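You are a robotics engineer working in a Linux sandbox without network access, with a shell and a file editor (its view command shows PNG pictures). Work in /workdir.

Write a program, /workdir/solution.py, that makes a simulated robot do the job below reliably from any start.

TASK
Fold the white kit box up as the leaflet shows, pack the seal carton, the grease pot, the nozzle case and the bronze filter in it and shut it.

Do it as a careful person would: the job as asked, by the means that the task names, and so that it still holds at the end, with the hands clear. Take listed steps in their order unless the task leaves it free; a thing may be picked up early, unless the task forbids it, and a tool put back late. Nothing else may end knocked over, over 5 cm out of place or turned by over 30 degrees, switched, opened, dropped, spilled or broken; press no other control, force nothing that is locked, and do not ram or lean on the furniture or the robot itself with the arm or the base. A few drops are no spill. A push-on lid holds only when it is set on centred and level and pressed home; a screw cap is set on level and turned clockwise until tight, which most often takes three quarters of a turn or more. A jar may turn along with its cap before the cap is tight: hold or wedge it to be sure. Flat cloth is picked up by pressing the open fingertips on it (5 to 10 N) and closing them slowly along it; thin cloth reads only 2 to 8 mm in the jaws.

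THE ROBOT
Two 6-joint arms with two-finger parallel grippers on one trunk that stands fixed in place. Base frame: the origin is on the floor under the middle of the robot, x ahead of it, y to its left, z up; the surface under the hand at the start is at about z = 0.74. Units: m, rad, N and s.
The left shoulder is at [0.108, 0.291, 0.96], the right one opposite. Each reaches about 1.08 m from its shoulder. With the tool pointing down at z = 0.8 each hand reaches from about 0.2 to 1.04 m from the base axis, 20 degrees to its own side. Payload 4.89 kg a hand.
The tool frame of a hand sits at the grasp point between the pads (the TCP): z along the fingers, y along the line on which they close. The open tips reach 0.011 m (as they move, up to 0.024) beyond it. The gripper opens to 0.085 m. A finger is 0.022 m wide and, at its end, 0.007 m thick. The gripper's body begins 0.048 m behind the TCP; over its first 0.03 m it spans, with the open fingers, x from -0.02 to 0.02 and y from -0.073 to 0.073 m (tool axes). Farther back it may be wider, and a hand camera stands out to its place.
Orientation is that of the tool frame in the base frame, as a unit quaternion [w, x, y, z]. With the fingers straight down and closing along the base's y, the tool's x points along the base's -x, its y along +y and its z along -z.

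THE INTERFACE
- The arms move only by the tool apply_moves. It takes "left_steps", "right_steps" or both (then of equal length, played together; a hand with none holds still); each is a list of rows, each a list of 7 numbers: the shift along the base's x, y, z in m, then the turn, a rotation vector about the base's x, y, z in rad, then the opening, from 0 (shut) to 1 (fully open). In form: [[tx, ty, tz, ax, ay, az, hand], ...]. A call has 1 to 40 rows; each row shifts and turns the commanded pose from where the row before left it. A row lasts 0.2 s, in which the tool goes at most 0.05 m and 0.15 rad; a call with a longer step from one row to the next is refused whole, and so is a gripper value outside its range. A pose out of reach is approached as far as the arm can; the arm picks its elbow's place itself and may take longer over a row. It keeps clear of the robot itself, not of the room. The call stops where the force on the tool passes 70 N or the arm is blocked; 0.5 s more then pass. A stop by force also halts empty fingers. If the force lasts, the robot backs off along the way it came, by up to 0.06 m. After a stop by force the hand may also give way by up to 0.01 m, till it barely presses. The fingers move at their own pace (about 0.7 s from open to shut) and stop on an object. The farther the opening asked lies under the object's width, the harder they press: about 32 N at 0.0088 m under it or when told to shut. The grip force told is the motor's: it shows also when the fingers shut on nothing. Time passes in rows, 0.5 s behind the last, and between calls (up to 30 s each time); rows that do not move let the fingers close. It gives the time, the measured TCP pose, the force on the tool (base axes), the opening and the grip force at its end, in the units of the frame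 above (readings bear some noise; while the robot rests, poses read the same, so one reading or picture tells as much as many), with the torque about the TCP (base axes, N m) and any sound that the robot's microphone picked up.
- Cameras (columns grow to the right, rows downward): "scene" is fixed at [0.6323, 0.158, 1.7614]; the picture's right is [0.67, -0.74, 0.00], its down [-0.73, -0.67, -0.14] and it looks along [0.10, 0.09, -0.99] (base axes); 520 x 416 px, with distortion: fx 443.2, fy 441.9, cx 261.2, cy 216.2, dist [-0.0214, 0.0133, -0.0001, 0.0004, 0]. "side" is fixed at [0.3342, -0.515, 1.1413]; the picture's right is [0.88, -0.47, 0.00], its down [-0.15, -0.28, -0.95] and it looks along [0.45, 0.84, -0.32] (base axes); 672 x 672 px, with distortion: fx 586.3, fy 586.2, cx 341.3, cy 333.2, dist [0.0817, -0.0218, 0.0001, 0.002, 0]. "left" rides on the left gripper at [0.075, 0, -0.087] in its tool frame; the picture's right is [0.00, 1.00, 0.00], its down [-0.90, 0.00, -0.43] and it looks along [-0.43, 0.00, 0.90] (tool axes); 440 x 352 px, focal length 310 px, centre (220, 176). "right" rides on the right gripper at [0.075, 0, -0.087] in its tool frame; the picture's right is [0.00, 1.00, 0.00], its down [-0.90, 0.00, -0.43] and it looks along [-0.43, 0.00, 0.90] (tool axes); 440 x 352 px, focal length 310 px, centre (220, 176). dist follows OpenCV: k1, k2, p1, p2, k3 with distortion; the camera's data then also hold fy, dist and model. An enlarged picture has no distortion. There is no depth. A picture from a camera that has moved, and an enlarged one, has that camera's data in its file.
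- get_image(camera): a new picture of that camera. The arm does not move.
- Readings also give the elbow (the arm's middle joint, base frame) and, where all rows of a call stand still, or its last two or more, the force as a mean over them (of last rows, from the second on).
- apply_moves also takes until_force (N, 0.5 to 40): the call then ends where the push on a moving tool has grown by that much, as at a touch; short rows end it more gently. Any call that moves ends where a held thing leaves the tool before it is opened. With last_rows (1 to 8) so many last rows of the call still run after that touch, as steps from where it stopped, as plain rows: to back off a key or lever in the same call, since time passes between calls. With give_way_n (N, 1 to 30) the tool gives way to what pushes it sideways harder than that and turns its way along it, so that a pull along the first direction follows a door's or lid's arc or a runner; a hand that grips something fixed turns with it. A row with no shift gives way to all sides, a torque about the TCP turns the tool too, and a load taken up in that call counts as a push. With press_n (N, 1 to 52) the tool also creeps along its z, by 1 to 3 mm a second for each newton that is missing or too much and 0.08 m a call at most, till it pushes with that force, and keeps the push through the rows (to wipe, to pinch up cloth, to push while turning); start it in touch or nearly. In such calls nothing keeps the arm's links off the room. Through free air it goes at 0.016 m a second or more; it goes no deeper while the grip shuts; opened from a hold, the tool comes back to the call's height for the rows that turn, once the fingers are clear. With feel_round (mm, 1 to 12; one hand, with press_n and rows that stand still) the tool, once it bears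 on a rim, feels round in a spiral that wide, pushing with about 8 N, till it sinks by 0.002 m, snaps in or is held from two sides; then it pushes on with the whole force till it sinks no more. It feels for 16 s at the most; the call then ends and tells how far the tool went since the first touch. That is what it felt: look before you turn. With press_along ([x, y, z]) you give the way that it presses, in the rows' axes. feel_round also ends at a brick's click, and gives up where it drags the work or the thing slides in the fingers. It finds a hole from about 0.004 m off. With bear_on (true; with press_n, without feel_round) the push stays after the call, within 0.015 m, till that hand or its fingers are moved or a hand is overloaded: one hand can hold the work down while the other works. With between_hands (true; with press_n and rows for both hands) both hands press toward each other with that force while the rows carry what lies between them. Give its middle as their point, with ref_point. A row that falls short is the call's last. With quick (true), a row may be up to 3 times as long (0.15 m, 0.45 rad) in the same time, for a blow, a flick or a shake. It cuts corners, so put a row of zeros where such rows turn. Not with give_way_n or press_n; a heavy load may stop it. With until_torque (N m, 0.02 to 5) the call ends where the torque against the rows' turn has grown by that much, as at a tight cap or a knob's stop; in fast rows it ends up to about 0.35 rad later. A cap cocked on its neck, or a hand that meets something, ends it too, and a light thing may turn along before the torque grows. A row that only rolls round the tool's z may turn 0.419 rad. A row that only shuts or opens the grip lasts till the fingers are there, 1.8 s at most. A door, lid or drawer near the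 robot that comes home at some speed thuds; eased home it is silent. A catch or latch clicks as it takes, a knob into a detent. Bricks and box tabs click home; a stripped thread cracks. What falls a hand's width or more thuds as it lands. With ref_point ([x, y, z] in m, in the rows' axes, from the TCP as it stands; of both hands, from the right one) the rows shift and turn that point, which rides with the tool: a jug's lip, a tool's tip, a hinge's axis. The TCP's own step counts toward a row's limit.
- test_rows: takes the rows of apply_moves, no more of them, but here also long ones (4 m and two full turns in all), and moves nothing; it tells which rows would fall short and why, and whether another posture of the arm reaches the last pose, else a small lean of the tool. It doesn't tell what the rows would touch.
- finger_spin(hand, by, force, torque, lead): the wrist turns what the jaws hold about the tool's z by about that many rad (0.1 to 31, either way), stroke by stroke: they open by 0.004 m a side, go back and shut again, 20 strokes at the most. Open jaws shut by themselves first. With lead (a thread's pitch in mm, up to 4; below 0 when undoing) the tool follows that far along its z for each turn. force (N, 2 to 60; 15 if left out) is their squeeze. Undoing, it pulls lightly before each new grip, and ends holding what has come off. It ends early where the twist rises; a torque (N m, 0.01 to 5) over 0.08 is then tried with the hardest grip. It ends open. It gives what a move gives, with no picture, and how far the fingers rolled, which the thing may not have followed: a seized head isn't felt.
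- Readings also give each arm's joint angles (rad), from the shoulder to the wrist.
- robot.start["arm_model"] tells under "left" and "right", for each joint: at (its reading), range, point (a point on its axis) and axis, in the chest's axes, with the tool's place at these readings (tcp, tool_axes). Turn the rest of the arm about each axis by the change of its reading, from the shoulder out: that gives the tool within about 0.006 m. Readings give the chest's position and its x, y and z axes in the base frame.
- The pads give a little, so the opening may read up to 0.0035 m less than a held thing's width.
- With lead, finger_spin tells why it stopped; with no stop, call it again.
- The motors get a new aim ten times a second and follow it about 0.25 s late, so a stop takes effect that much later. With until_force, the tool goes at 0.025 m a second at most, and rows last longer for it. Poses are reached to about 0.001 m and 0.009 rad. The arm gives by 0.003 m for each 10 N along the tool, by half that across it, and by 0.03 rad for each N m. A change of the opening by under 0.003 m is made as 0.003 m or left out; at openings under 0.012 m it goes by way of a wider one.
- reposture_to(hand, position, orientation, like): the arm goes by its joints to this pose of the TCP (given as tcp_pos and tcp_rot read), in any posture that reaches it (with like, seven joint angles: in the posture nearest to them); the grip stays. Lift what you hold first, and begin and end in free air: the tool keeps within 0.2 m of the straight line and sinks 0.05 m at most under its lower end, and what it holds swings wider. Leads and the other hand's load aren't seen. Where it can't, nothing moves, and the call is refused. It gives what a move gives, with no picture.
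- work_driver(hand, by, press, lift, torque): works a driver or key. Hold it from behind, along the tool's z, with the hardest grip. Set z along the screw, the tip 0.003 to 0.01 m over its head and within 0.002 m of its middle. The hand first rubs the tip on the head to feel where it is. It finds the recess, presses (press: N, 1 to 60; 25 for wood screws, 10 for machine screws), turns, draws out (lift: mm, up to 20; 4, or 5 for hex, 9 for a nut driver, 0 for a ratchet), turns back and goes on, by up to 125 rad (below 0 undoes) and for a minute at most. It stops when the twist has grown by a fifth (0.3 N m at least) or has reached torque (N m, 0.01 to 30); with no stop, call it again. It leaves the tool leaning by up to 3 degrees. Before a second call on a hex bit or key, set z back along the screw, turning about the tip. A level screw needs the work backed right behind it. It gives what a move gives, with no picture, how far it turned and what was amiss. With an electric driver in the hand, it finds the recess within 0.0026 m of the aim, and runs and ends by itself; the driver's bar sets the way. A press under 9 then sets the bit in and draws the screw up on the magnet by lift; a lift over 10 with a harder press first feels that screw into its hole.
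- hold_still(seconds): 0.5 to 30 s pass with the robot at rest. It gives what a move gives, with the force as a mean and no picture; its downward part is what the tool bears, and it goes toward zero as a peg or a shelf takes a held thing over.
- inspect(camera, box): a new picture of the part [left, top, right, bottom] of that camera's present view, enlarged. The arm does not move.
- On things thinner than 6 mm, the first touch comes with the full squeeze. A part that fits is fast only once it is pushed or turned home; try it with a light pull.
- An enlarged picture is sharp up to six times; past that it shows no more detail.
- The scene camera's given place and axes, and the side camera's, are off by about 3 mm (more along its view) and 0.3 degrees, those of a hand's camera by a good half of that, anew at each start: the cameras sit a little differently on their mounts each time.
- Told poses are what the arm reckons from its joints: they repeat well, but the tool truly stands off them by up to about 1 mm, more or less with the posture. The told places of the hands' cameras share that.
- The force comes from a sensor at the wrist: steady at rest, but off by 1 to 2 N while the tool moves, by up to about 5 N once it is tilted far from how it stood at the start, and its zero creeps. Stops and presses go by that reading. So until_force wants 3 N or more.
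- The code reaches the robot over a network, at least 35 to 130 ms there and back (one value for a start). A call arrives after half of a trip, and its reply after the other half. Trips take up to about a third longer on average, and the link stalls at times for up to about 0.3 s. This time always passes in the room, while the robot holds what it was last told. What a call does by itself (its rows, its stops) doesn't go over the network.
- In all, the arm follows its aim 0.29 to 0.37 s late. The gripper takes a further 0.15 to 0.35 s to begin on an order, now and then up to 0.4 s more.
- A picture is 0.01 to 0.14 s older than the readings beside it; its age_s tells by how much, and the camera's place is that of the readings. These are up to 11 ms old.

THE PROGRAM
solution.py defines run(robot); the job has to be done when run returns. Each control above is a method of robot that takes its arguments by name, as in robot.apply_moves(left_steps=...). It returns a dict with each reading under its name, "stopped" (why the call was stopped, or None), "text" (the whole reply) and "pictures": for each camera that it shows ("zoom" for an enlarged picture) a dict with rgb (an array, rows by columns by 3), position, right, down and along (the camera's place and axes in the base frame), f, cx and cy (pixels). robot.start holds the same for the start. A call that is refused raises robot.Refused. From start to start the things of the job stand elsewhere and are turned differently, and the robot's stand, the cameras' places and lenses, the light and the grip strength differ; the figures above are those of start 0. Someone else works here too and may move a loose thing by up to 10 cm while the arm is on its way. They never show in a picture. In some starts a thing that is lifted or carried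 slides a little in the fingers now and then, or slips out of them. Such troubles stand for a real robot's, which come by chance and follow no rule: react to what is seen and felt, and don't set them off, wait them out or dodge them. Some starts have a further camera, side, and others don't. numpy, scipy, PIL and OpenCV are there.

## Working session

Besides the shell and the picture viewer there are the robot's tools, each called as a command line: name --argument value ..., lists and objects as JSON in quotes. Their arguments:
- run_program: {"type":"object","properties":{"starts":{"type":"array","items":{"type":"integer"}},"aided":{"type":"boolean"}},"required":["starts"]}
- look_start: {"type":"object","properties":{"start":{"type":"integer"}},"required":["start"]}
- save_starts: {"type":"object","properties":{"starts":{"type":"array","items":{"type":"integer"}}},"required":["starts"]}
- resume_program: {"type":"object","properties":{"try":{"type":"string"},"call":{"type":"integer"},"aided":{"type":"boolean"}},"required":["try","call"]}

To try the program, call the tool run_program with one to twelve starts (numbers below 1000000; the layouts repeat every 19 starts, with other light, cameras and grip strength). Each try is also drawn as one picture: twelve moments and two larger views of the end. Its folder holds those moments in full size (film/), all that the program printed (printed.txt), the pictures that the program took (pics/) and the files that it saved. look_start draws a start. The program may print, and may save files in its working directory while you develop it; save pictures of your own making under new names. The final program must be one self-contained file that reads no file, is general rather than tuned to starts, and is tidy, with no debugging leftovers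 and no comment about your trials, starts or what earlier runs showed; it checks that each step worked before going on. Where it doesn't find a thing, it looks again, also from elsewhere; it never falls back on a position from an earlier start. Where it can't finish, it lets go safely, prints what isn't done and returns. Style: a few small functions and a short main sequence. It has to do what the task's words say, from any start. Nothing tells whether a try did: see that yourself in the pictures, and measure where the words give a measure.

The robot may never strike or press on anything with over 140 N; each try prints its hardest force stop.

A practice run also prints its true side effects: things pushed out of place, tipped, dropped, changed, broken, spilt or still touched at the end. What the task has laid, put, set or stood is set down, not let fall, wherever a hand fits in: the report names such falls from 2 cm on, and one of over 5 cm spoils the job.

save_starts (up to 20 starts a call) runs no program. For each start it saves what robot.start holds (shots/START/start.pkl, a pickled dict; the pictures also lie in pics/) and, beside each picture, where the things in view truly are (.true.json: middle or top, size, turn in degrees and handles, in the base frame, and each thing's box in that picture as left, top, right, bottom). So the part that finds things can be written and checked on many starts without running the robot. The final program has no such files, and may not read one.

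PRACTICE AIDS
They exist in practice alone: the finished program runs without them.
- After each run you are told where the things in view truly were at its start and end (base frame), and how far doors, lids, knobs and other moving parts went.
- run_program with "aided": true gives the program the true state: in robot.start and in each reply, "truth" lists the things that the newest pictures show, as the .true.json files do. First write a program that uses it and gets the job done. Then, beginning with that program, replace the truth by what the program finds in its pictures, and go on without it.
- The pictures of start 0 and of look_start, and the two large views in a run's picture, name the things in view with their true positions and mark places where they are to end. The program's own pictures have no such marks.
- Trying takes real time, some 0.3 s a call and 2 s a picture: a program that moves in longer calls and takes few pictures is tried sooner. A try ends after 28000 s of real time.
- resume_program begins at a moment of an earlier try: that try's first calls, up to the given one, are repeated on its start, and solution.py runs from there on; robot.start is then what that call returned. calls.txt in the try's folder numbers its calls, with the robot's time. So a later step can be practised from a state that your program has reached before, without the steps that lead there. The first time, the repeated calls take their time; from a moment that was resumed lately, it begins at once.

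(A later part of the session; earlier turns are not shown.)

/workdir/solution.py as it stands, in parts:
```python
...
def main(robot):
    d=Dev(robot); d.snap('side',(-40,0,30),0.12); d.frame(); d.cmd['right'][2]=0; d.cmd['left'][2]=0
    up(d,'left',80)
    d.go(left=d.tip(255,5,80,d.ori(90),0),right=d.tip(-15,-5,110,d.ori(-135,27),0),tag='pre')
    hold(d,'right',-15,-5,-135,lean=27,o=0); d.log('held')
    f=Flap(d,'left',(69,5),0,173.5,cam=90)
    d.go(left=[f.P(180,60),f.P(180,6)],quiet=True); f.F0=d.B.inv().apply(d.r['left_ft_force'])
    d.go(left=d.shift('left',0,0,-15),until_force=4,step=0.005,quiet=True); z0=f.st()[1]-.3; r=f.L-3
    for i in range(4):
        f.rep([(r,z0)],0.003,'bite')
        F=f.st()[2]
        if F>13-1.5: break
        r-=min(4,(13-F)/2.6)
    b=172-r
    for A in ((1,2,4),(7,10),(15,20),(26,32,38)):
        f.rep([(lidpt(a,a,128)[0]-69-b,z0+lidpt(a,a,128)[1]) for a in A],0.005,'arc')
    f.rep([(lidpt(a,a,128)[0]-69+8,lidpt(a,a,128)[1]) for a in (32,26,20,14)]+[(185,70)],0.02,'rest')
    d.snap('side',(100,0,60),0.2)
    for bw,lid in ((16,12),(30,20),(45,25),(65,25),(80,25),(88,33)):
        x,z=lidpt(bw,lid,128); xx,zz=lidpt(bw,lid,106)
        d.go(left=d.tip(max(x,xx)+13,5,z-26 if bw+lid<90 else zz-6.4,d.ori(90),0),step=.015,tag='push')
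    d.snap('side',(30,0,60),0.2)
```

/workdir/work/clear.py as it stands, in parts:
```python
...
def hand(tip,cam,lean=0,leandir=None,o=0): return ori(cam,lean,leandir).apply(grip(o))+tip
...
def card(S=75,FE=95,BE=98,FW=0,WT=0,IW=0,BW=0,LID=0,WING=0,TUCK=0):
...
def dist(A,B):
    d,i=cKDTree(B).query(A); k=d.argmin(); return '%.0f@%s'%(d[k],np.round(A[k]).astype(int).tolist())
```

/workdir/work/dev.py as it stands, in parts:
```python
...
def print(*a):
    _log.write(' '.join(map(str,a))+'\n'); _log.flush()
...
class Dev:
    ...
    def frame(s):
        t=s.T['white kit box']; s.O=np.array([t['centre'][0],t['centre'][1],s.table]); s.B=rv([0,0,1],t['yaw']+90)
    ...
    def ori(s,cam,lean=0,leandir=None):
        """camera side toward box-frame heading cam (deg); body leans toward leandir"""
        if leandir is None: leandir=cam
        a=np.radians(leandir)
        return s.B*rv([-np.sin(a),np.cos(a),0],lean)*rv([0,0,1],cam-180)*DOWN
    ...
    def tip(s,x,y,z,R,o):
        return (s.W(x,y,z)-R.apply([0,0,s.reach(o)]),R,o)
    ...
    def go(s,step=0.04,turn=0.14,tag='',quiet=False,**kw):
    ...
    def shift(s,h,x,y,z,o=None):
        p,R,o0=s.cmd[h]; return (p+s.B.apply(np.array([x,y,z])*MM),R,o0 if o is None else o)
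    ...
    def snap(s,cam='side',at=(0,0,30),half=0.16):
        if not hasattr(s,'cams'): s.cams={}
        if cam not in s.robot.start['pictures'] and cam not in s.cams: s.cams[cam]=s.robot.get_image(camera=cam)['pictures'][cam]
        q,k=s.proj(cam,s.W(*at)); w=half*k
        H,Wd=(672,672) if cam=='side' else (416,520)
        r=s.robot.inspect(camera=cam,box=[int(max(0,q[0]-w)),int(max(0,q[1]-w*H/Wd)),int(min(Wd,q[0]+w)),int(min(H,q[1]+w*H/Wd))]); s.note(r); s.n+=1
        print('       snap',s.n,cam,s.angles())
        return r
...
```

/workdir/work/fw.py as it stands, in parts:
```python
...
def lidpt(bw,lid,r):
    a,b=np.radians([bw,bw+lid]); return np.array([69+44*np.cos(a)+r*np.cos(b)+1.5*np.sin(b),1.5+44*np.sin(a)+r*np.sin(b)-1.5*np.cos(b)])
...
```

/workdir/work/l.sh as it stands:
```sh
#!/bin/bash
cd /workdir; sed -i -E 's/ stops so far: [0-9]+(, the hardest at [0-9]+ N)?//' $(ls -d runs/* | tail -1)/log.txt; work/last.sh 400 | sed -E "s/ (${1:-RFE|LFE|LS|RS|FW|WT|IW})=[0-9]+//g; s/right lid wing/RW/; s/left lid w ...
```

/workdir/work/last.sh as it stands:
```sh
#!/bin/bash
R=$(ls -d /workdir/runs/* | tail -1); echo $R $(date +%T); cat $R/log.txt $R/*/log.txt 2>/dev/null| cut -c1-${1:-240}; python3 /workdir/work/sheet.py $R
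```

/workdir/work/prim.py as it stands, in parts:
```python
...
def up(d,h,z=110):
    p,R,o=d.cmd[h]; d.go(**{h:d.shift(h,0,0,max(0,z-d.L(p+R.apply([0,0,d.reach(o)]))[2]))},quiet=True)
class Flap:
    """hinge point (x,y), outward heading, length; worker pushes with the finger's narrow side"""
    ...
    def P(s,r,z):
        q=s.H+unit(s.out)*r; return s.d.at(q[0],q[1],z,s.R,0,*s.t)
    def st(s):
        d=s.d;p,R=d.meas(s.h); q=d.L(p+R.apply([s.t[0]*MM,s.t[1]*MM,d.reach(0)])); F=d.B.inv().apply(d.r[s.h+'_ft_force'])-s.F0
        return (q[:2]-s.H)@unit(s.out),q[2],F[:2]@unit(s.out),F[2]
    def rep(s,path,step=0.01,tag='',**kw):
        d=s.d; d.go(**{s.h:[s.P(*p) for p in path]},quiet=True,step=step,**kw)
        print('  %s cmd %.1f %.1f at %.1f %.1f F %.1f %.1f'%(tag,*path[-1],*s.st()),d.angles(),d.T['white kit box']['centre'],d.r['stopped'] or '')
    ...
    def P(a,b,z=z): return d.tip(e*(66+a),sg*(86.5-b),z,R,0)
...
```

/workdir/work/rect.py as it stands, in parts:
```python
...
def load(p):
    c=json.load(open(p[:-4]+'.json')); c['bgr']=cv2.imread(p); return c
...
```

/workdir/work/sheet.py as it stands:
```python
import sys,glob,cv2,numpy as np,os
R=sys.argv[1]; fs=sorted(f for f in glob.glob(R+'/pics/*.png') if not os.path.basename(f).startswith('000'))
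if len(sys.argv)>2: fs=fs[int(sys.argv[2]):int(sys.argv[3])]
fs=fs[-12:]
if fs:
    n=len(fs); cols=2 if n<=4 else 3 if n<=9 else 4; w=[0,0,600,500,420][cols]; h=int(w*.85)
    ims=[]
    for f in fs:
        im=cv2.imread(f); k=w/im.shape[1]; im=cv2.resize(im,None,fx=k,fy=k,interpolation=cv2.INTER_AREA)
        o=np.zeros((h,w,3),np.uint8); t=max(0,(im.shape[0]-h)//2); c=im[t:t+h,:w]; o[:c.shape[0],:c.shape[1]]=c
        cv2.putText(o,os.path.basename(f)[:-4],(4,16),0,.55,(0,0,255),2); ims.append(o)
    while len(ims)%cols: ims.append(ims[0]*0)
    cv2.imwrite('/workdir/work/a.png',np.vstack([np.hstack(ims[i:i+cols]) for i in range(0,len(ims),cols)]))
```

resume_program --try "037_start6" --call 199 --aided true

```text
start 6: the program ran to its end; ended at 404 s after 26 calls; force stops 0; side effects: kit box is still touched; kit grease was dropped, not set down; grease pot was let fall 8 cm into its place; picture: runs/038_start6/film.png
truly, at the start (base frame, m): white kit box middle [0.507, 0.195, 0.741], turned -90.0 degrees; seal carton middle [0.558, 0.423, 0.749], turned 97.0 degrees; white kit box inside top [0.509, 0.195, 0.743], turned -90.0 degrees; grease pot middle [0.456, 0.372, 0.75], turned 35.0 degrees; nozzle case middle [0.618, 0.023, 0.749], turned -130.0 degrees; bronze filter middle [0.458, 0.002, 0.751], turned -62.0 degrees; blue flush bottle middle [0.453, -0.074, 0.782], turned 22.0 degrees; green primer bottle middle [0.453, -0.132, 0.777], turned 22.0 degrees; white kit box left side middle [0.506, 0.303, 0.741], turned to 0.0 degrees (shut 90.0, open 0.0); white kit box left front ear middle [0.414, 0.302, 0.741], turned to -0.0 degrees (shut 90.0, open 0.0); white kit box right back ear middle [0.598, 0.088, 0.741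], turned to 0.0 degrees (shut 90.0, open 0.0); white kit box right side middle [0.508, 0.087, 0.741], turned to 0.0 degrees (shut 90.0, open 0.0); yellow oil bottle middle [0.453, -0.19, 0.779], turned 22.0 degrees; white kit box left back ear middle [0.597, 0.304, 0.741], turned to 0.0 degrees (shut 90.0, open 0.0); black caddy middle [0.635, -0.19, 0.753], turned 0.0 degrees; white kit box right lid wing middle [0.687, 0.099, 0.741], turned to 0.0 degrees (shut 90.0, open 0.0)
truly, at the end (base frame, m): white kit box middle [0.519, 0.203, 0.741], turned -90.0 degrees; seal carton middle [0.558, 0.423, 0.749], turned 97.0 degrees; white kit box inside top [0.52, 0.203, 0.743], turned -90.0 degrees; grease pot middle [0.473, 0.495, 0.75], turned 26.0 degrees; nozzle case middle [0.618, 0.023, 0.749], turned -130.0 degrees; bronze filter middle [0.458, 0.002, 0.751], turned -62.0 degrees; white kit box inner wall middle [0.456, 0.203, 0.763], turned to 85.9 degrees (shut 90.0, open 0.0); white kit box wall top middle [0.453, 0.203, 0.784], turned to 93.1 degrees (shut 90.0, open 0.0); white kit box front wall middle [0.449, 0.203, 0.763], turned to 89.3 degrees (shut 90.0, open 0.0); white kit box right front ear middle [0.453, 0.144, 0.763], turned to 89.5 degrees (shut 90.0, open 0.0); white kit box right side middle [0.518, 0.117, 0.763], turned to 89.5 degrees (shut 90.0, open 0.0); white kit box left side middle [0.519, 0.29, 0.763], turned to 89.7 degrees (shut 90.0, open 0.0); white kit box right back ear middle [0.586, 0.141, 0.763], turned to 86.7 degrees (shut 90.0, open 0.0); white kit box back wall middle [0.609, 0.203, 0.741], turned to 0.1 degrees (shut 90.0, open 0.0); white kit box left back ear middle [0.586, 0.265, 0.763], turned to 85.2 degrees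 (shut 90.0, open 0.0); white kit box lid middle [0.695, 0.203, 0.742], turned to 0.2 degrees (shut 90.0, open 0.0)
truly, parts that move: white kit box left side turns from 90 (shut) to 0 (open) degrees: 0 at the start, 0 to 89.8 on the way, 89.7 at the end; white kit box left front ear turns from 90 (shut) to 0 (open) degrees: -0 at the start, -0 to -0 on the way, -0 at the end; white kit box right back ear turns from 90 (shut) to 0 (open) degrees: 0 at the start, 0 to 86.8 on the way, 86.7 at the end; white kit box right side turns from 90 (shut) to 0 (open) degrees: 0 at the start, 0 to 89.6 on the way, 89.5 at the end; white kit box left back ear turns from 90 (shut) to 0 (open) degrees: 0 at the start, 0 to 85.3 on the way, 85.2 at the end; white kit box right lid wing turns from 90 (shut) to 0 (open) degrees: 0 at the start, 0 to 172 on the way, 102.5 at the end; white kit box wall top turns from 90 (shut) to 0 (open) degrees: 93.3 at the start, 93.1 to 93.3 on the way, 93.1 at the end; white kit box inner wall turns from 90 (shut) to 0 (open) degrees: 85.7 at the start, 85.7 to 85.9 on the way, 85.9 at the end
```

```bash
/workdir/work/l.sh
```

```text
/workdir/runs/038_start6 08:07:08
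       snap 1 side TK=104 RW=102 LW=102 RBE=87 LBE=85
 366.5 pre | L (254.4 4.7 81.7) e(0.5 0.3 -1.7) F(0.4 -0.5 1.1) g0.0 | R (-14.3 -3.9 109.5) e(-0.8 -1.1 0.5) F(0.1 -0.9 -2.3) g0.0 | box(0 0 2 y-90 t0) TK=104 LW=102 RW=102
 371.0 held | L (254.0 4.6 82.1) e(0.9 0.5 -2.1) F(0.8 -0.6 0.8) g0.0 | R (-14.7 -4.1 6.9) e(0.0 0.0 0.0) F(-4.5 -6.1 30.6) g0.0 | box(0 0 1 y-90 t0) TK=104 RBE=87 LBE=85
  bite cmd 170.5 -0.7 at 172.5 0.3 F 6.6 0.6 TK=129 LW=102 RBE=87 [0.518, 0.203, 0.741] 
  bite cmd 168.0 -0.7 at 170.5 0.6 F 8.0 1.6 TK=141 LW=102 RBE=87 [0.518, 0.203, 0.741] 
  bite cmd 166.1 -0.7 at 169.5 1.2 F 10.7 2.0 TK=141 LW=102 RBE=87 [0.518, 0.203, 0.741] 
  bite cmd 165.2 -0.7 at 169.4 1.3 F 11.4 2.3 TK=141 LW=102 RBE=87 [0.518, 0.203, 0.741] 
  arc cmd 163.5 20.2 at 163.7 19.8 F 0.6 -0.7 TK=118 LW=102 RBE=87 [0.518, 0.203, 0.741] 
  arc cmd 156.7 50.8 at 157.0 51.4 F -0.2 -0.8 TK=104 RBE=87 LW=102 [0.518, 0.203, 0.741] 
  arc cmd 133.0 97.0 at 132.5 97.0 F 0.0 -0.4 RBE=87 TK=104 LBE=85 [0.518, 0.203, 0.741] 
  arc cmd 59.7 151.7 at 58.9 151.6 F 0.0 -0.5 RBE=87 LBE=85 [0.518, 0.203, 0.741] 
  rest cmd 185.0 70.0 at 184.7 69.8 F -0.3 0.1 TK=104 RBE=87 LBE=85 [0.518, 0.203, 0.741] 
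       snap 18 side TK=104 RBE=87 LBE=85
 395.4 push | L (237.6 5.1 46.5) e(0.4 -0.1 -0.1) F(-0.1 -0.3 1.8) g0.0 | box(0 1 1 y-90 t0) TK=104 RBE=87 LW=102
 396.9 push | L (202.8 4.9 94.0) e(0.7 0.1 0.6) F(-0.1 -0.1 1.1) g0.0 | box(0 1 1 y-90 t0) RBE=87 TK=104 LBE=85
 399.4 push | L (158.8 5.3 125.0) e(-0.6 -0.3 1.4) F(0.0 -0.2 1.5) g0.0 | box(0 1 1 y-90 t0) RBE=87 LBE=85
 401.1 push | L (102.1 5.5 139.3) e(-0.0 -0.5 1.7) F(0.2 -0.2 1.0) g0.0 | box(0 1 1 y-90 t0) RBE=87 LBE=85
 402.4 push | L (63.7 5.3 139.7) e(-0.0 -0.3 1.5) F(-0.4 -0.1 1.8) g0.0 | box(1 1 1 y-90 t0) RBE=87 LBE=85
 403.7 push | L (30.1 5.3 129.2) e(0.1 -0.3 1.5) F(0.0 -0.2 1.4) g0.0 | box(1 1 1 y-90 t0) RBE=87 LBE=85
       snap 25 side RBE=87 LBE=85
225 403.8 s inspect
```

```bash
cd /workdir; cat > work/e2.py <<'E'
def main(robot):
    d=Dev(robot); d.snap('side',(-40,0,30),0.12); d.frame(); d.cmd['right'][2]=0; d.cmd['left'][2]=0
    up(d,'left',80); R=d.ori(180,25)
    d.go(left=d.tip(260,5,80,d.ori(180),0),right=d.tip(-53,-10,110,R,0),tag='pre')
    d.go(right=d.tip(-53,-10,57,R,0),quiet=True)
    d.go(right=d.shift('right',0,0,-20),until_force=4,step=0.005,quiet=True)
    d.go(right=[d.shift('right',0,0,0)]*5,press_n=40,press_along=[0,0,-1],bear_on=True,tag='held')
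    f=Flap(d,'left',(69,5),0,173.5); f.R=d.ori(180); f.t=(11,0)
    d.go(left=[f.P(180,60),f.P(180,6)],quiet=True); f.F0=d.B.inv().apply(d.r['left_ft_force'])
    d.go(left=d.shift('left',0,0,-15),until_force=4,step=0.005,quiet=True); z0=f.st()[1]-.3; r=f.L-3
    for i in range(4):
        f.rep([(r,z0)],0.003,'bite')
        F=f.st()[2]
        if F>13-1.5: break
        r-=min(4,(13-F)/2.6)
    b=172-r
    for A in ((1,2,4),(7,10),(15,20),(26,32,38)):
        f.rep([(lidpt(a,a,128)[0]-69-b,z0+lidpt(a,a,128)[1]) for a in A],0.005,'arc')
        assert f.st()[2]>1
    f.rep([(lidpt(a,a,128)[0]-69+8,lidpt(a,a,128)[1]) for a in (32,26,20,14)]+[(185,70)],0.02,'rest')
    d.snap('side',(100,0,60),0.2)
    d.go(left=d.tip(265,5,60,d.ori(90),0),tag='turn')
    for bw,lid in ((16,12),(30,20),(45,25),(65,25),(80,25),(88,33),(88,45)):
        x,z=lidpt(bw,lid,128); xx,zz=lidpt(bw,lid,106)
        d.go(left=d.tip(max(x,xx)+13,5,z-26 if bw+lid<90 else zz-6.4,d.ori(90),0),step=.015,tag='push')
    d.snap('side',(30,0,60),0.2)
E
cat work/dev.py work/prim.py work/fw.py work/e2.py > solution.py
```

```text
(no output)
```

resume_program --try "037_start6" --call 199 --aided true

```text
start 6: the program ran to its end; ended at 394 s after 17 calls; force stops 0; side effects: kit box roll is still touched; kit grease was dropped, not set down; grease pot was let fall 8 cm into its place; picture: runs/039_start6/film.png
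truly, at the start (base frame, m): white kit box middle [0.507, 0.195, 0.741], turned -90.0 degrees; seal carton middle [0.558, 0.423, 0.749], turned 97.0 degrees; white kit box inside top [0.509, 0.195, 0.743], turned -90.0 degrees; grease pot middle [0.456, 0.372, 0.75], turned 35.0 degrees; nozzle case middle [0.618, 0.023, 0.749], turned -130.0 degrees; bronze filter middle [0.458, 0.002, 0.751], turned -62.0 degrees; blue flush bottle middle [0.453, -0.074, 0.782], turned 22.0 degrees; green primer bottle middle [0.453, -0.132, 0.777], turned 22.0 degrees; white kit box left side middle [0.506, 0.303, 0.741], turned to 0.0 degrees (shut 90.0, open 0.0); white kit box left front ear middle [0.414, 0.302, 0.741], turned to -0.0 degrees (shut 90.0, open 0.0); white kit box right back ear middle [0.598, 0.088, 0.741], turned to 0.0 degrees (shut 90.0, open 0.0); white kit box right side middle [0.508, 0.087, 0.741], turned to 0.0 degrees (shut 90.0, open 0.0); yellow oil bottle middle [0.453, -0.19, 0.779], turned 22.0 degrees; white kit box left back ear middle [0.597, 0.304, 0.741], turned to 0.0 degrees (shut 90.0, open 0.0); black caddy middle [0.635, -0.19, 0.753], turned 0.0 degrees; white kit box right lid wing middle [0.687, 0.099, 0.741], turned to 0.0 degrees (shut 90.0, open 0.0)
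truly, at the end (base frame, m): white kit box middle [0.502, 0.203, 0.741], turned -91.0 degrees; seal carton middle [0.558, 0.423, 0.749], turned 97.0 degrees; white kit box inside top [0.503, 0.203, 0.743], turned -91.0 degrees; grease pot middle [0.473, 0.495, 0.75], turned 26.0 degrees; nozzle case middle [0.618, 0.023, 0.749], turned -130.0 degrees; bronze filter middle [0.458, 0.002, 0.751], turned -62.0 degrees; white kit box wall top middle [0.436, 0.203, 0.784], turned to 94.7 degrees (shut 90.0, open 0.0); white kit box inner wall middle [0.44, 0.203, 0.763], turned to 84.3 degrees (shut 90.0, open 0.0); white kit box front wall middle [0.432, 0.203, 0.763], turned to 89.7 degrees (shut 90.0, open 0.0); white kit box right front ear middle [0.435, 0.144, 0.763], turned to 89.6 degrees (shut 90.0, open 0.0); white kit box right side middle [0.501, 0.116, 0.763], turned to 89.8 degrees (shut 90.0, open 0.0); white kit box left side middle [0.502, 0.289, 0.763], turned to 89.8 degrees (shut 90.0, open 0.0); white kit box right back ear middle [0.568, 0.14, 0.763], turned to 86.6 degrees (shut 90.0, open 0.0); white kit box left back ear middle [0.57, 0.264, 0.763], turned to 85.1 degrees (shut 90.0, open 0.0); white kit box back wall middle [0.592, 0.202, 0.743], turned to 3.4 degrees (shut 90.0, open 0.0); white kit box lid flap middle [0.731, 0.2, 0.789], turned to 103.0 degrees (shut 90.0, open 0.0)
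truly, parts that move: white kit box left side turns from 90 (shut) to 0 (open) degrees: 0 at the start, 0 to 89.8 on the way, 89.8 at the end; white kit box left front ear turns from 90 (shut) to 0 (open) degrees: -0 at the start, -0 to -0 on the way, -0 at the end; white kit box right back ear turns from 90 (shut) to 0 (open) degrees: 0 at the start, 0 to 86.8 on the way, 86.6 at the end; white kit box right side turns from 90 (shut) to 0 (open) degrees: 0 at the start, 0 to 89.8 on the way, 89.8 at the end; white kit box left back ear turns from 90 (shut) to 0 (open) degrees: 0 at the start, 0 to 85.2 on the way, 85.1 at the end; white kit box right lid wing turns from 90 (shut) to 0 (open) degrees: 0 at the start, 0 to 102.5 on the way, 102.5 at the end; white kit box lid flap turns from 90 (shut) to 0 (open) degrees: 103.5 at the start, 103 to 103.5 on the way, 103 at the end; white kit box lid turns from 90 (shut) to 0 (open) degrees: 0.1 at the start, 0.1 to 24.2 on the way, 24.2 at the end
```

```bash
/workdir/work/l.sh
```

```text
/workdir/runs/039_start6 08:08:43
       snap 1 side TK=104 RW=102 LW=102 RBE=87 LBE=85
 368.5 pre | L (257.9 4.5 81.6) e(2.1 0.6 -1.6) F(0.3 -0.4 0.9) g0.0 | R (-52.0 -9.4 110.6) e(-1.0 -0.6 -0.6) F(1.0 -0.2 -1.5) g0.0 | box(0 0 2 y-90 t0) TK=104 LW=102 RW=102
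 373.8 held | R (-52.2 -9.6 18.0) e(0.0 0.0 0.0) F(0.8 -0.4 -1.7) g0.0 | box(-15 0 2 y-90 t0) TK=103 RBE=87 LBE=85
  bite cmd 170.5 -0.7 at 170.8 -0.5 F 0.7 1.1 TK=103 LW=102 RW=102 [0.502, 0.202, 0.742] 
  bite cmd 166.5 -0.7 at 166.9 -0.6 F 1.2 2.4 TK=103 LW=102 RW=102 [0.502, 0.202, 0.742] 
  bite cmd 162.5 -0.7 at 162.8 -0.1 F 1.0 2.3 TK=103 LW=102 RW=102 [0.502, 0.202, 0.742] 
  bite cmd 158.5 -0.7 at 158.9 -0.3 F 1.3 2.1 TK=103 LW=102 RW=102 [0.502, 0.202, 0.742] 
  arc cmd 153.4 20.2 at 154.6 20.6 F 4.1 0.3 TK=103 lid=4 LW=102 RW=102 [0.502, 0.202, 0.742] 
  arc cmd 146.6 50.8 at 147.4 51.5 F 4.2 0.6 TK=103 lid=10 LW=102 RW=102 [0.502, 0.202, 0.742] 
  arc cmd 122.9 97.0 at 122.7 97.3 F 2.3 0.5 TK=103 lid=24 LW=102 RW=102 [0.502, 0.203, 0.742] 
  arc cmd 49.6 151.7 at 49.1 151.3 F -0.6 0.6 RBE=87 LBE=85 BW=3 TK=103 [0.502, 0.203, 0.741] 
Traceback (most recent call last):
  File "solution.py", line 95, in run
    try: main(robot)
         ~~~~^^^^^^^
  File "solution.py", line 222, in main
    assert f.st()[2]>1
           ^^^^^^^^^^^
AssertionError

216 393.9 s apply_moves
```

```bash
cd /workdir; sed -i 's/d.tip(-53,-10,110,R,0)/d.tip(-58,-10,110,R,0)/; s/d.tip(-53,-10,57,R,0)/d.tip(-58,-10,57,R,0)/' work/e2.py
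cat work/dev.py work/prim.py work/fw.py work/e2.py > solution.py
```

```text
(no output)
```

resume_program --try "037_start6" --call 199 --aided true

```text
start 6: the program ran to its end; ended at 392 s after 15 calls; force stops 0; side effects: kit box front is still touched; kit box roll is still touched; kit grease was dropped, not set down; grease pot was let fall 8 cm into its place; picture: runs/040_start6/film.png
truly, at the start (base frame, m): white kit box middle [0.507, 0.195, 0.741], turned -90.0 degrees; seal carton middle [0.558, 0.423, 0.749], turned 97.0 degrees; white kit box inside top [0.509, 0.195, 0.743], turned -90.0 degrees; grease pot middle [0.456, 0.372, 0.75], turned 35.0 degrees; nozzle case middle [0.618, 0.023, 0.749], turned -130.0 degrees; bronze filter middle [0.458, 0.002, 0.751], turned -62.0 degrees; blue flush bottle middle [0.453, -0.074, 0.782], turned 22.0 degrees; green primer bottle middle [0.453, -0.132, 0.777], turned 22.0 degrees; white kit box left side middle [0.506, 0.303, 0.741], turned to 0.0 degrees (shut 90.0, open 0.0); white kit box left front ear middle [0.414, 0.302, 0.741], turned to -0.0 degrees (shut 90.0, open 0.0); white kit box right back ear middle [0.598, 0.088, 0.741], turned to 0.0 degrees (shut 90.0, open 0.0); white kit box right side middle [0.508, 0.087, 0.741], turned to 0.0 degrees (shut 90.0, open 0.0); yellow oil bottle middle [0.453, -0.19, 0.779], turned 22.0 degrees; white kit box left back ear middle [0.597, 0.304, 0.741], turned to 0.0 degrees (shut 90.0, open 0.0); black caddy middle [0.635, -0.19, 0.753], turned 0.0 degrees; white kit box right lid wing middle [0.687, 0.099, 0.741], turned to 0.0 degrees (shut 90.0, open 0.0)
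truly, at the end (base frame, m): white kit box middle [0.518, 0.204, 0.742], turned -90.0 degrees; seal carton middle [0.558, 0.423, 0.749], turned 97.0 degrees; white kit box inside top [0.52, 0.204, 0.743], turned -90.0 degrees; grease pot middle [0.473, 0.495, 0.75], turned 26.0 degrees; nozzle case middle [0.618, 0.023, 0.749], turned -130.0 degrees; bronze filter middle [0.458, 0.002, 0.751], turned -62.0 degrees; white kit box wall top middle [0.453, 0.204, 0.784], turned to 93.1 degrees (shut 90.0, open 0.0); white kit box front wall middle [0.449, 0.204, 0.763], turned to 90.6 degrees (shut 90.0, open 0.0); white kit box inner wall middle [0.456, 0.204, 0.763], turned to 85.9 degrees (shut 90.0, open 0.0); white kit box right front ear middle [0.452, 0.145, 0.763], turned to 90.0 degrees (shut 90.0, open 0.0); white kit box right side middle [0.518, 0.117, 0.763], turned to 89.7 degrees (shut 90.0, open 0.0); white kit box left side middle [0.518, 0.291, 0.763], turned to 89.7 degrees (shut 90.0, open 0.0); white kit box right back ear middle [0.585, 0.142, 0.764], turned to 86.7 degrees (shut 90.0, open 0.0); white kit box left back ear middle [0.586, 0.266, 0.764], turned to 85.2 degrees (shut 90.0, open 0.0); white kit box lid flap middle [0.749, 0.204, 0.779], turned to 103.3 degrees (shut 90.0, open 0.0); white kit box lid middle [0.693, 0.204, 0.753], turned to 10.9 degrees (shut 90.0, open 0.0)
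truly, parts that move: white kit box left side turns from 90 (shut) to 0 (open) degrees: 0 at the start, 0 to 89.7 on the way, 89.7 at the end; white kit box left front ear turns from 90 (shut) to 0 (open) degrees: -0 at the start, -0 to -0 on the way, -0 at the end; white kit box right back ear turns from 90 (shut) to 0 (open) degrees: 0 at the start, 0 to 86.8 on the way, 86.7 at the end; white kit box right side turns from 90 (shut) to 0 (open) degrees: 0 at the start, 0 to 89.7 on the way, 89.7 at the end; white kit box left back ear turns from 90 (shut) to 0 (open) degrees: 0 at the start, 0 to 85.2 on the way, 85.2 at the end; white kit box right lid wing turns from 90 (shut) to 0 (open) degrees: 0 at the start, 0 to 102.5 on the way, 102.5 at the end; white kit box lid flap turns from 90 (shut) to 0 (open) degrees: 103.5 at the start, 103.3 to 108.7 on the way, 103.3 at the end; white kit box lid turns from 90 (shut) to 0 (open) degrees: 0.1 at the start, 0.1 to 29.4 on the way, 10.9 at the end
```

```bash
/workdir/work/l.sh
```

```text
/workdir/runs/040_start6 08:24:52
       snap 1 side TK=104 RW=102 LW=102 RBE=87 LBE=85
 368.5 pre | L (258.1 4.4 81.5) e(1.9 0.7 -1.5) F(0.5 -0.4 0.8) g0.0 | R (-58.8 -9.8 110.9) e(0.9 -0.3 -0.9) F(1.0 -0.5 -1.9) g0.0 | box(0 0 2 y-90 t0) TK=104 LW=102 RW=102
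 373.8 held | R (-58.8 -10.0 48.7) e(0.0 0.0 0.0) F(-3.1 -13.5 40.3) g0.0 | box(0 0 2 y-90 t0) TK=104 LW=102 RW=102
  bite cmd 170.5 -0.4 at 172.2 -0.3 F 4.2 -0.3 TK=104 LW=102 RW=102 [0.518, 0.203, 0.742] 
  bite cmd 167.1 -0.4 at 171.9 0.5 F 11.9 0.1 TK=108 LW=102 RW=102 [0.518, 0.203, 0.742] 
  arc cmd 166.0 20.5 at 170.2 21.1 F 9.4 0.6 TK=109 lid=6 LW=102 RW=102 [0.518, 0.203, 0.741] 
  arc cmd 159.2 51.1 at 162.2 52.1 F 7.7 1.5 TK=109 lid=13 LW=102 RW=102 [0.518, 0.203, 0.741] 
  arc cmd 135.5 97.3 at 136.0 97.2 F 2.3 1.0 TK=104 lid=29 LW=102 RW=102 [0.518, 0.204, 0.742] 
  arc cmd 62.2 152.0 at 62.0 151.8 F -0.5 -0.1 RBE=87 LBE=85 TK=103 lid=11 [0.518, 0.204, 0.742] 
Traceback (most recent call last):
  File "solution.py", line 95, in run
    try: main(robot)
         ~~~~^^^^^^^
  File "solution.py", line 222, in main
    assert f.st()[2]>1
           ^^^^^^^^^^^
AssertionError

214 391.9 s apply_moves
```

```bash
cd /workdir; python3 - <<'E'
import sys; sys.path.insert(0,'work')
from clear import *
for tip,cam,lean in (((-58,-30,50),180,25),((-58,-30,50),-165,25)):
  H=hand(tip,cam,lean)
  for BW,LID in ((88,30),(88,40),(88,50),(88,60)):
    c=card(90,90,90,90,90,90,BW,LID,102,104); a=np.radians(BW); b=np.radians(BW+LID)
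    E=(69+44*np.cos(a)+106*np.cos(b)+11,30,44*np.sin(a)+106*np.sin(b)+2)
    print(tip,cam,lean,BW,LID,dist(H,c['lid']),dist(H,hand(E,180)),dist(H,hand(E,90)))
E
cat > work/e2.py <<'E'
def main(robot):
    d=Dev(robot); d.snap('side',(-40,0,30),0.12); d.frame(); d.cmd['right'][2]=0; d.cmd['left'][2]=0
    def N(x,z,cam=180): return d.tip(x+11,5,z,d.ori(cam),0)
    d.go(left=[N(180,180),N(255,100),N(255,5)],tag='back')
    for bw,lid,k in ((2,12,20),(6,20,20),(13,29,20),(30,38,20),(50,40,20),(70,35,20),(85,33,20),(88,42,20)):
        x,z=lidpt(bw,lid,128); xx,zz=lidpt(bw,lid,108)
        d.go(left=N(x-3,z-k) if bw+lid<90 else N(xx,zz),step=.012,tag='push %d %d'%(bw,lid))
        d.snap('side',(100,0,60),0.2)
E
cat work/dev.py work/prim.py work/fw.py work/e2.py > solution.py
```

```text
(-58, -30, 50) 180 25 88 30 54@[-65, -5, 112] 46@[-105, -7, 234] 56@[-69, -12, 205]
(-58, -30, 50) 180 25 88 40 34@[-61, -5, 103] 31@[-107, -3, 232] 42@[-68, -12, 201]
(-58, -30, 50) 180 25 88 50 18@[-60, -56, 100] 18@[-108, 0, 226] 33@[-66, -12, 197]
(-58, -30, 50) 180 25 88 60 9@[-57, -33, 74] 10@[-111, 6, 217] 23@[-84, 7, 176]
(-58, -30, 50) -165 25 88 30 47@[-62, -62, 124] 53@[-75, -16, 208] 61@[-72, -15, 201]
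(-58, -30, 50) -165 25 88 40 27@[-54, -60, 104] 43@[-107, -19, 228] 47@[-70, -15, 197]
(-58, -30, 50) -165 25 88 50 11@[-53, -59, 101] 32@[-111, -13, 220] 37@[-67, -14, 189]
(-58, -30, 50) -165 25 88 60 8@[-56, -36, 74] 27@[-119, -9, 217] 29@[-69, -14, 193]
```

resume_program --try "040_start6" --call 214 --aided true

```text
start 6: the program ran to its end; ended at 407 s after 19 calls; force stops 0; side effects: kit box front is still touched; kit box roll is still touched; kit grease was dropped, not set down; grease pot was let fall 8 cm into its place; picture: runs/041_start6/film.png
truly, at the start (base frame, m): white kit box middle [0.507, 0.195, 0.741], turned -90.0 degrees; seal carton middle [0.558, 0.423, 0.749], turned 97.0 degrees; white kit box inside top [0.509, 0.195, 0.743], turned -90.0 degrees; grease pot middle [0.456, 0.372, 0.75], turned 35.0 degrees; nozzle case middle [0.618, 0.023, 0.749], turned -130.0 degrees; bronze filter middle [0.458, 0.002, 0.751], turned -62.0 degrees; blue flush bottle middle [0.453, -0.074, 0.782], turned 22.0 degrees; green primer bottle middle [0.453, -0.132, 0.777], turned 22.0 degrees; white kit box left side middle [0.506, 0.303, 0.741], turned to 0.0 degrees (shut 90.0, open 0.0); white kit box left front ear middle [0.414, 0.302, 0.741], turned to -0.0 degrees (shut 90.0, open 0.0); white kit box right back ear middle [0.598, 0.088, 0.741], turned to 0.0 degrees (shut 90.0, open 0.0); white kit box right side middle [0.508, 0.087, 0.741], turned to 0.0 degrees (shut 90.0, open 0.0); yellow oil bottle middle [0.453, -0.19, 0.779], turned 22.0 degrees; white kit box left back ear middle [0.597, 0.304, 0.741], turned to 0.0 degrees (shut 90.0, open 0.0); black caddy middle [0.635, -0.19, 0.753], turned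 0.0 degrees; white kit box right lid wing middle [0.687, 0.099, 0.741], turned to 0.0 degrees (shut 90.0, open 0.0)
truly, at the end (base frame, m): white kit box middle [0.518, 0.205, 0.742], turned -90.0 degrees; seal carton middle [0.558, 0.423, 0.749], turned 97.0 degrees; white kit box inside top [0.52, 0.205, 0.743], turned -90.0 degrees; grease pot middle [0.473, 0.495, 0.75], turned 26.0 degrees; nozzle case middle [0.618, 0.023, 0.749], turned -130.0 degrees; bronze filter middle [0.458, 0.002, 0.751], turned -62.0 degrees; white kit box wall top middle [0.453, 0.205, 0.784], turned to 93.1 degrees (shut 90.0, open 0.0); white kit box front wall middle [0.449, 0.205, 0.763], turned to 90.6 degrees (shut 90.0, open 0.0); white kit box inner wall middle [0.456, 0.205, 0.763], turned to 85.9 degrees (shut 90.0, open 0.0); white kit box right side middle [0.518, 0.118, 0.764], turned to 89.7 degrees (shut 90.0, open 0.0); white kit box left side middle [0.518, 0.292, 0.764], turned to 89.7 degrees (shut 90.0, open 0.0); white kit box left back ear middle [0.586, 0.267, 0.764], turned to 85.2 degrees (shut 90.0, open 0.0); white kit box right back ear middle [0.585, 0.143, 0.764], turned to 86.7 degrees (shut 90.0, open 0.0); white kit box back wall middle [0.609, 0.205, 0.742], turned to -1.6 degrees (shut 90.0, open 0.0); white kit box lid middle [0.684, 0.205, 0.776], turned to 33.9 degrees (shut 90.0, open 0.0); white kit box left lid wing middle [0.678, 0.283, 0.791], turned to 102.4 degrees (shut 90.0, open 0.0)
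truly, parts that move: white kit box left side turns from 90 (shut) to 0 (open) degrees: 0 at the start, 0 to 89.7 on the way, 89.7 at the end; white kit box left front ear turns from 90 (shut) to 0 (open) degrees: -0 at the start, -0 to -0 on the way, -0 at the end; white kit box right back ear turns from 90 (shut) to 0 (open) degrees: 0 at the start, 0 to 86.8 on the way, 86.7 at the end; white kit box right side turns from 90 (shut) to 0 (open) degrees: 0 at the start, 0 to 89.7 on the way, 89.7 at the end; white kit box left back ear turns from 90 (shut) to 0 (open) degrees: 0 at the start, 0 to 85.2 on the way, 85.2 at the end; white kit box right lid wing turns from 90 (shut) to 0 (open) degrees: 0 at the start, 0 to 102.5 on the way, 102.4 at the end; white kit box lid flap turns from 90 (shut) to 0 (open) degrees: 103.5 at the start, 103.2 to 108.7 on the way, 103.2 at the end; white kit box lid turns from 90 (shut) to 0 (open) degrees: 0.1 at the start, 0.1 to 80.7 on the way, 33.9 at the end
```

```bash
/workdir/work/l.sh
```

```text
/workdir/runs/041_start6 08:26:15
       snap 1 side RBE=87 LBE=85 TK=103 lid=11
 394.5 back | L (265.6 4.9 5.0) e(0.3 0.1 0.0) F(-0.3 -0.6 1.0) g0.0 | box(0 0 2 y-90 t0) TK=103 lid=11 LW=102 RW=102
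 395.6 push 2 12 | L (249.1 4.9 14.8) e(-3.5 0.1 -2.3) F(10.0 -1.4 3.2) g0.0 | box(0 0 2 y-90 t0) TK=103 lid=13 LW=102 RW=102
       snap 4 side TK=103 lid=13 LW=102 RW=102 RBE=87
 397.1 push 6 20 | L (238.9 5.1 43.0) e(-2.3 -0.1 -2.1) F(8.7 -0.3 4.8) g0.0 | box(0 0 1 y-90 t0) TK=103 lid=25 LW=102 RW=102 RBE=87
       snap 6 side TK=103 lid=25 LW=102 RW=102 RBE=87
 398.7 push 13 29 | L (217.0 5.1 76.9) e(-1.0 -0.1 -1.0) F(3.2 0.2 3.1) g0.0 | box(0 0 1 y-90 t0) TK=103 lid=41 LW=102 RW=102 RBE=87
       snap 8 side TK=103 lid=41 LW=102 RW=102 RBE=87
 400.8 push 30 38 | L (164.0 5.2 121.1) e(0.3 -0.2 0.5) F(0.7 -0.2 0.9) g0.0 | box(0 1 4 y-90 t2) TK=103 lid=54 LW=102 RW=102 BW=15
       snap 10 side TK=103 lid=54 LW=102 RW=102 BW=15
 402.6 push 50 40 | L (109.7 5.2 142.8) e(-0.0 -0.2 0.4) F(0.5 -0.2 0.5) g0.0 | box(0 1 4 y-90 t2) TK=103 lid=81 LW=102 RW=102 RBE=87
       snap 12 side TK=103 lid=81 LW=102 RW=102
 404.3 push 70 35 | L (68.8 4.9 147.0) e(-0.4 0.1 0.6) F(-0.1 -0.1 0.7) g0.0 | box(0 1 2 y-90 t0) RBE=87 LBE=85 TK=103 lid=34
       snap 14 side RBE=87 LBE=85 TK=103 lid=34 LW=102
 405.7 push 85 33 | L (34.4 5.2 141.2) e(0.1 -0.2 0.2) F(-0.3 0.0 1.2) g0.0 | box(0 1 2 y-90 t0) RBE=87 LBE=85 BW=-2 lid=34 LW=102
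       snap 16 side RBE=87 LBE=85 BW=-2 lid=34 LW=102
 407.1 push 88 42 | L (12.6 4.8 128.8) e(0.6 0.2 0.4) F(-0.1 -0.2 1.5) g0.0 | box(0 1 2 y-90 t0) LBE=85 RBE=87 BW=-2 lid=34 LW=102
       snap 18 side LBE=85 RBE=87 BW=-2 lid=34 LW=102
233 407.2 s inspect
```

View /workdir/work/a.png

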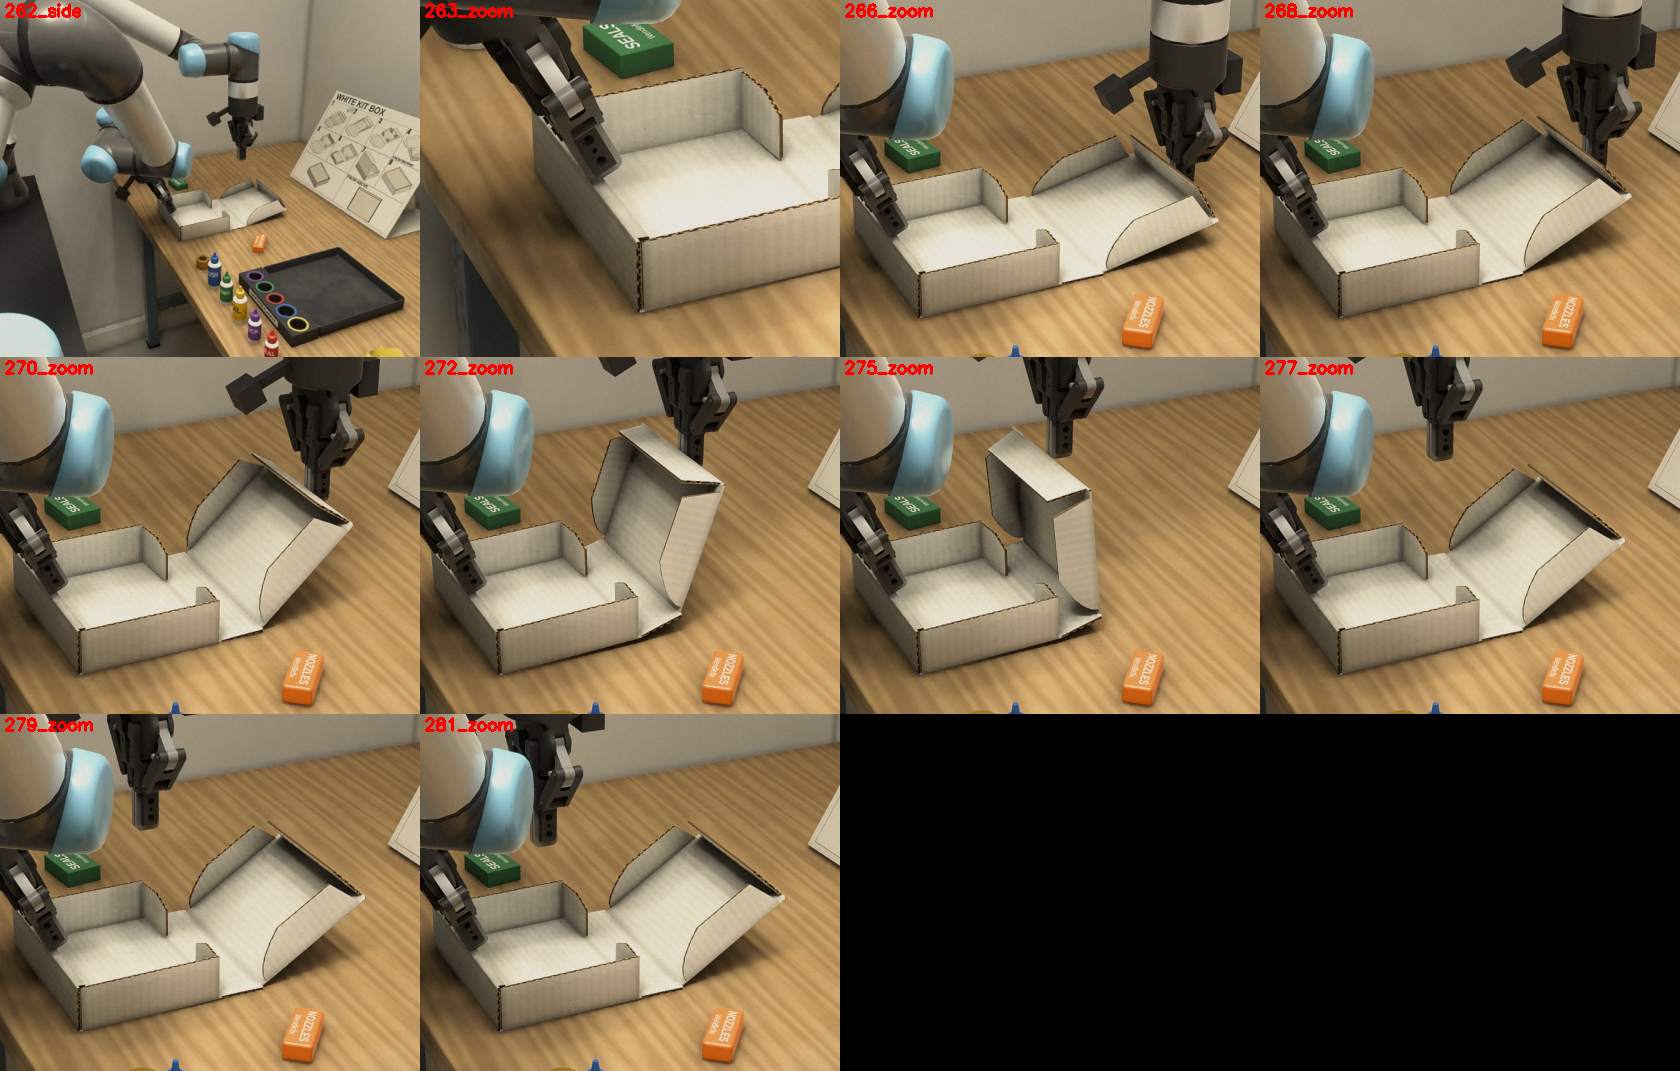

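```bash
cd /workdir; python3 - <<'E'
import json,glob,numpy as np
T={}
for f in glob.glob('shots/6/pics/*.true.json'):
    for t in json.load(open(f))['things']: T[t['name']]=t
for n,t in T.items():
    if 'white' in n or 'leaf' in n: print({k:(np.round((np.array(v)-[0.507,0.195,0.74])*1000).tolist() if k in('centre','handles','pivot') else v) for k,v in t.items() if k not in('box','moves','axis','now')})
E
ls runs/002*/pics runs/003*/pics | head -40
```

```text
{'name': 'white kit box', 'centre': [0.0, 0.0, 1.0], 'size': [0.173, 0.138, 0.003], 'yaw': -90.0, 'tilt': 0, 'foot_top_z': [0.74, 0.743]}
{'name': 'white kit box inside', 'top': [0.509, 0.195, 0.743], 'size': [0.146, 0.101], 'yaw': -90.0}
{'name': 'white kit box left side', 'centre': [-1.0, 108.0, 1.0], 'pivot': [0.0, 87.0, 1.0], 'shut_open': [90.0, 0.0]}
{'name': 'white kit box left front ear', 'centre': [-93.0, 107.0, 1.0], 'handles': [[-114.0, 98.0, 1.0]], 'pivot': [-66.0, 108.0, 1.0], 'shut_open': [90.0, 0.0]}
{'name': 'white kit box right back ear', 'centre': [91.0, -107.0, 1.0], 'handles': [[109.0, -103.0, 1.0]], 'pivot': [67.0, -108.0, 1.0], 'shut_open': [90.0, 0.0]}
{'name': 'white kit box right side', 'centre': [1.0, -108.0, 1.0], 'pivot': [1.0, -86.0, 1.0], 'shut_open': [90.0, 0.0]}
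{'name': 'white kit box left back ear', 'centre': [90.0, 109.0, 1.0], 'handles': [[108.0, 100.0, 1.0]], 'pivot': [65.0, 109.0, 1.0], 'shut_open': [90.0, 0.0]}
{'name': 'white kit box right lid wing', 'centre': [180.0, -96.0, 1.0], 'handles': [[190.0, -107.0, 1.0]], 'pivot': [177.0, -80.0, 1.0], 'shut_open': [90.0, 0.0]}
runs/002_start0/pics:
000_left.json
000_left.png
000_right.json
000_right.png
000_scene.json
000_scene.png
000_side.json
000_side.png
001_zoom.json
001_zoom.png
002_zoom.json
002_zoom.png
003_zoom.json
003_zoom.png
004_zoom.json
004_zoom.png
005_zoom.json
005_zoom.png
006_zoom.json
006_zoom.png
007_zoom.json
007_zoom.png
008_zoom.json
008_zoom.png
009_zoom.json
009_zoom.png
010_zoom.json
010_zoom.png

runs/003_start0/pics:
000_left.json
000_left.png
000_right.json
000_right.png
000_scene.json
000_scene.png
000_side.json
000_side.png
001_zoom.json
```

```bash
cd /workdir; python3 work/sheet.py runs/002_start0; python3 -c "
import cv2; print(cv2.imread('work/a.png').shape)"
```

```text
(1071, 1680, 3)
```

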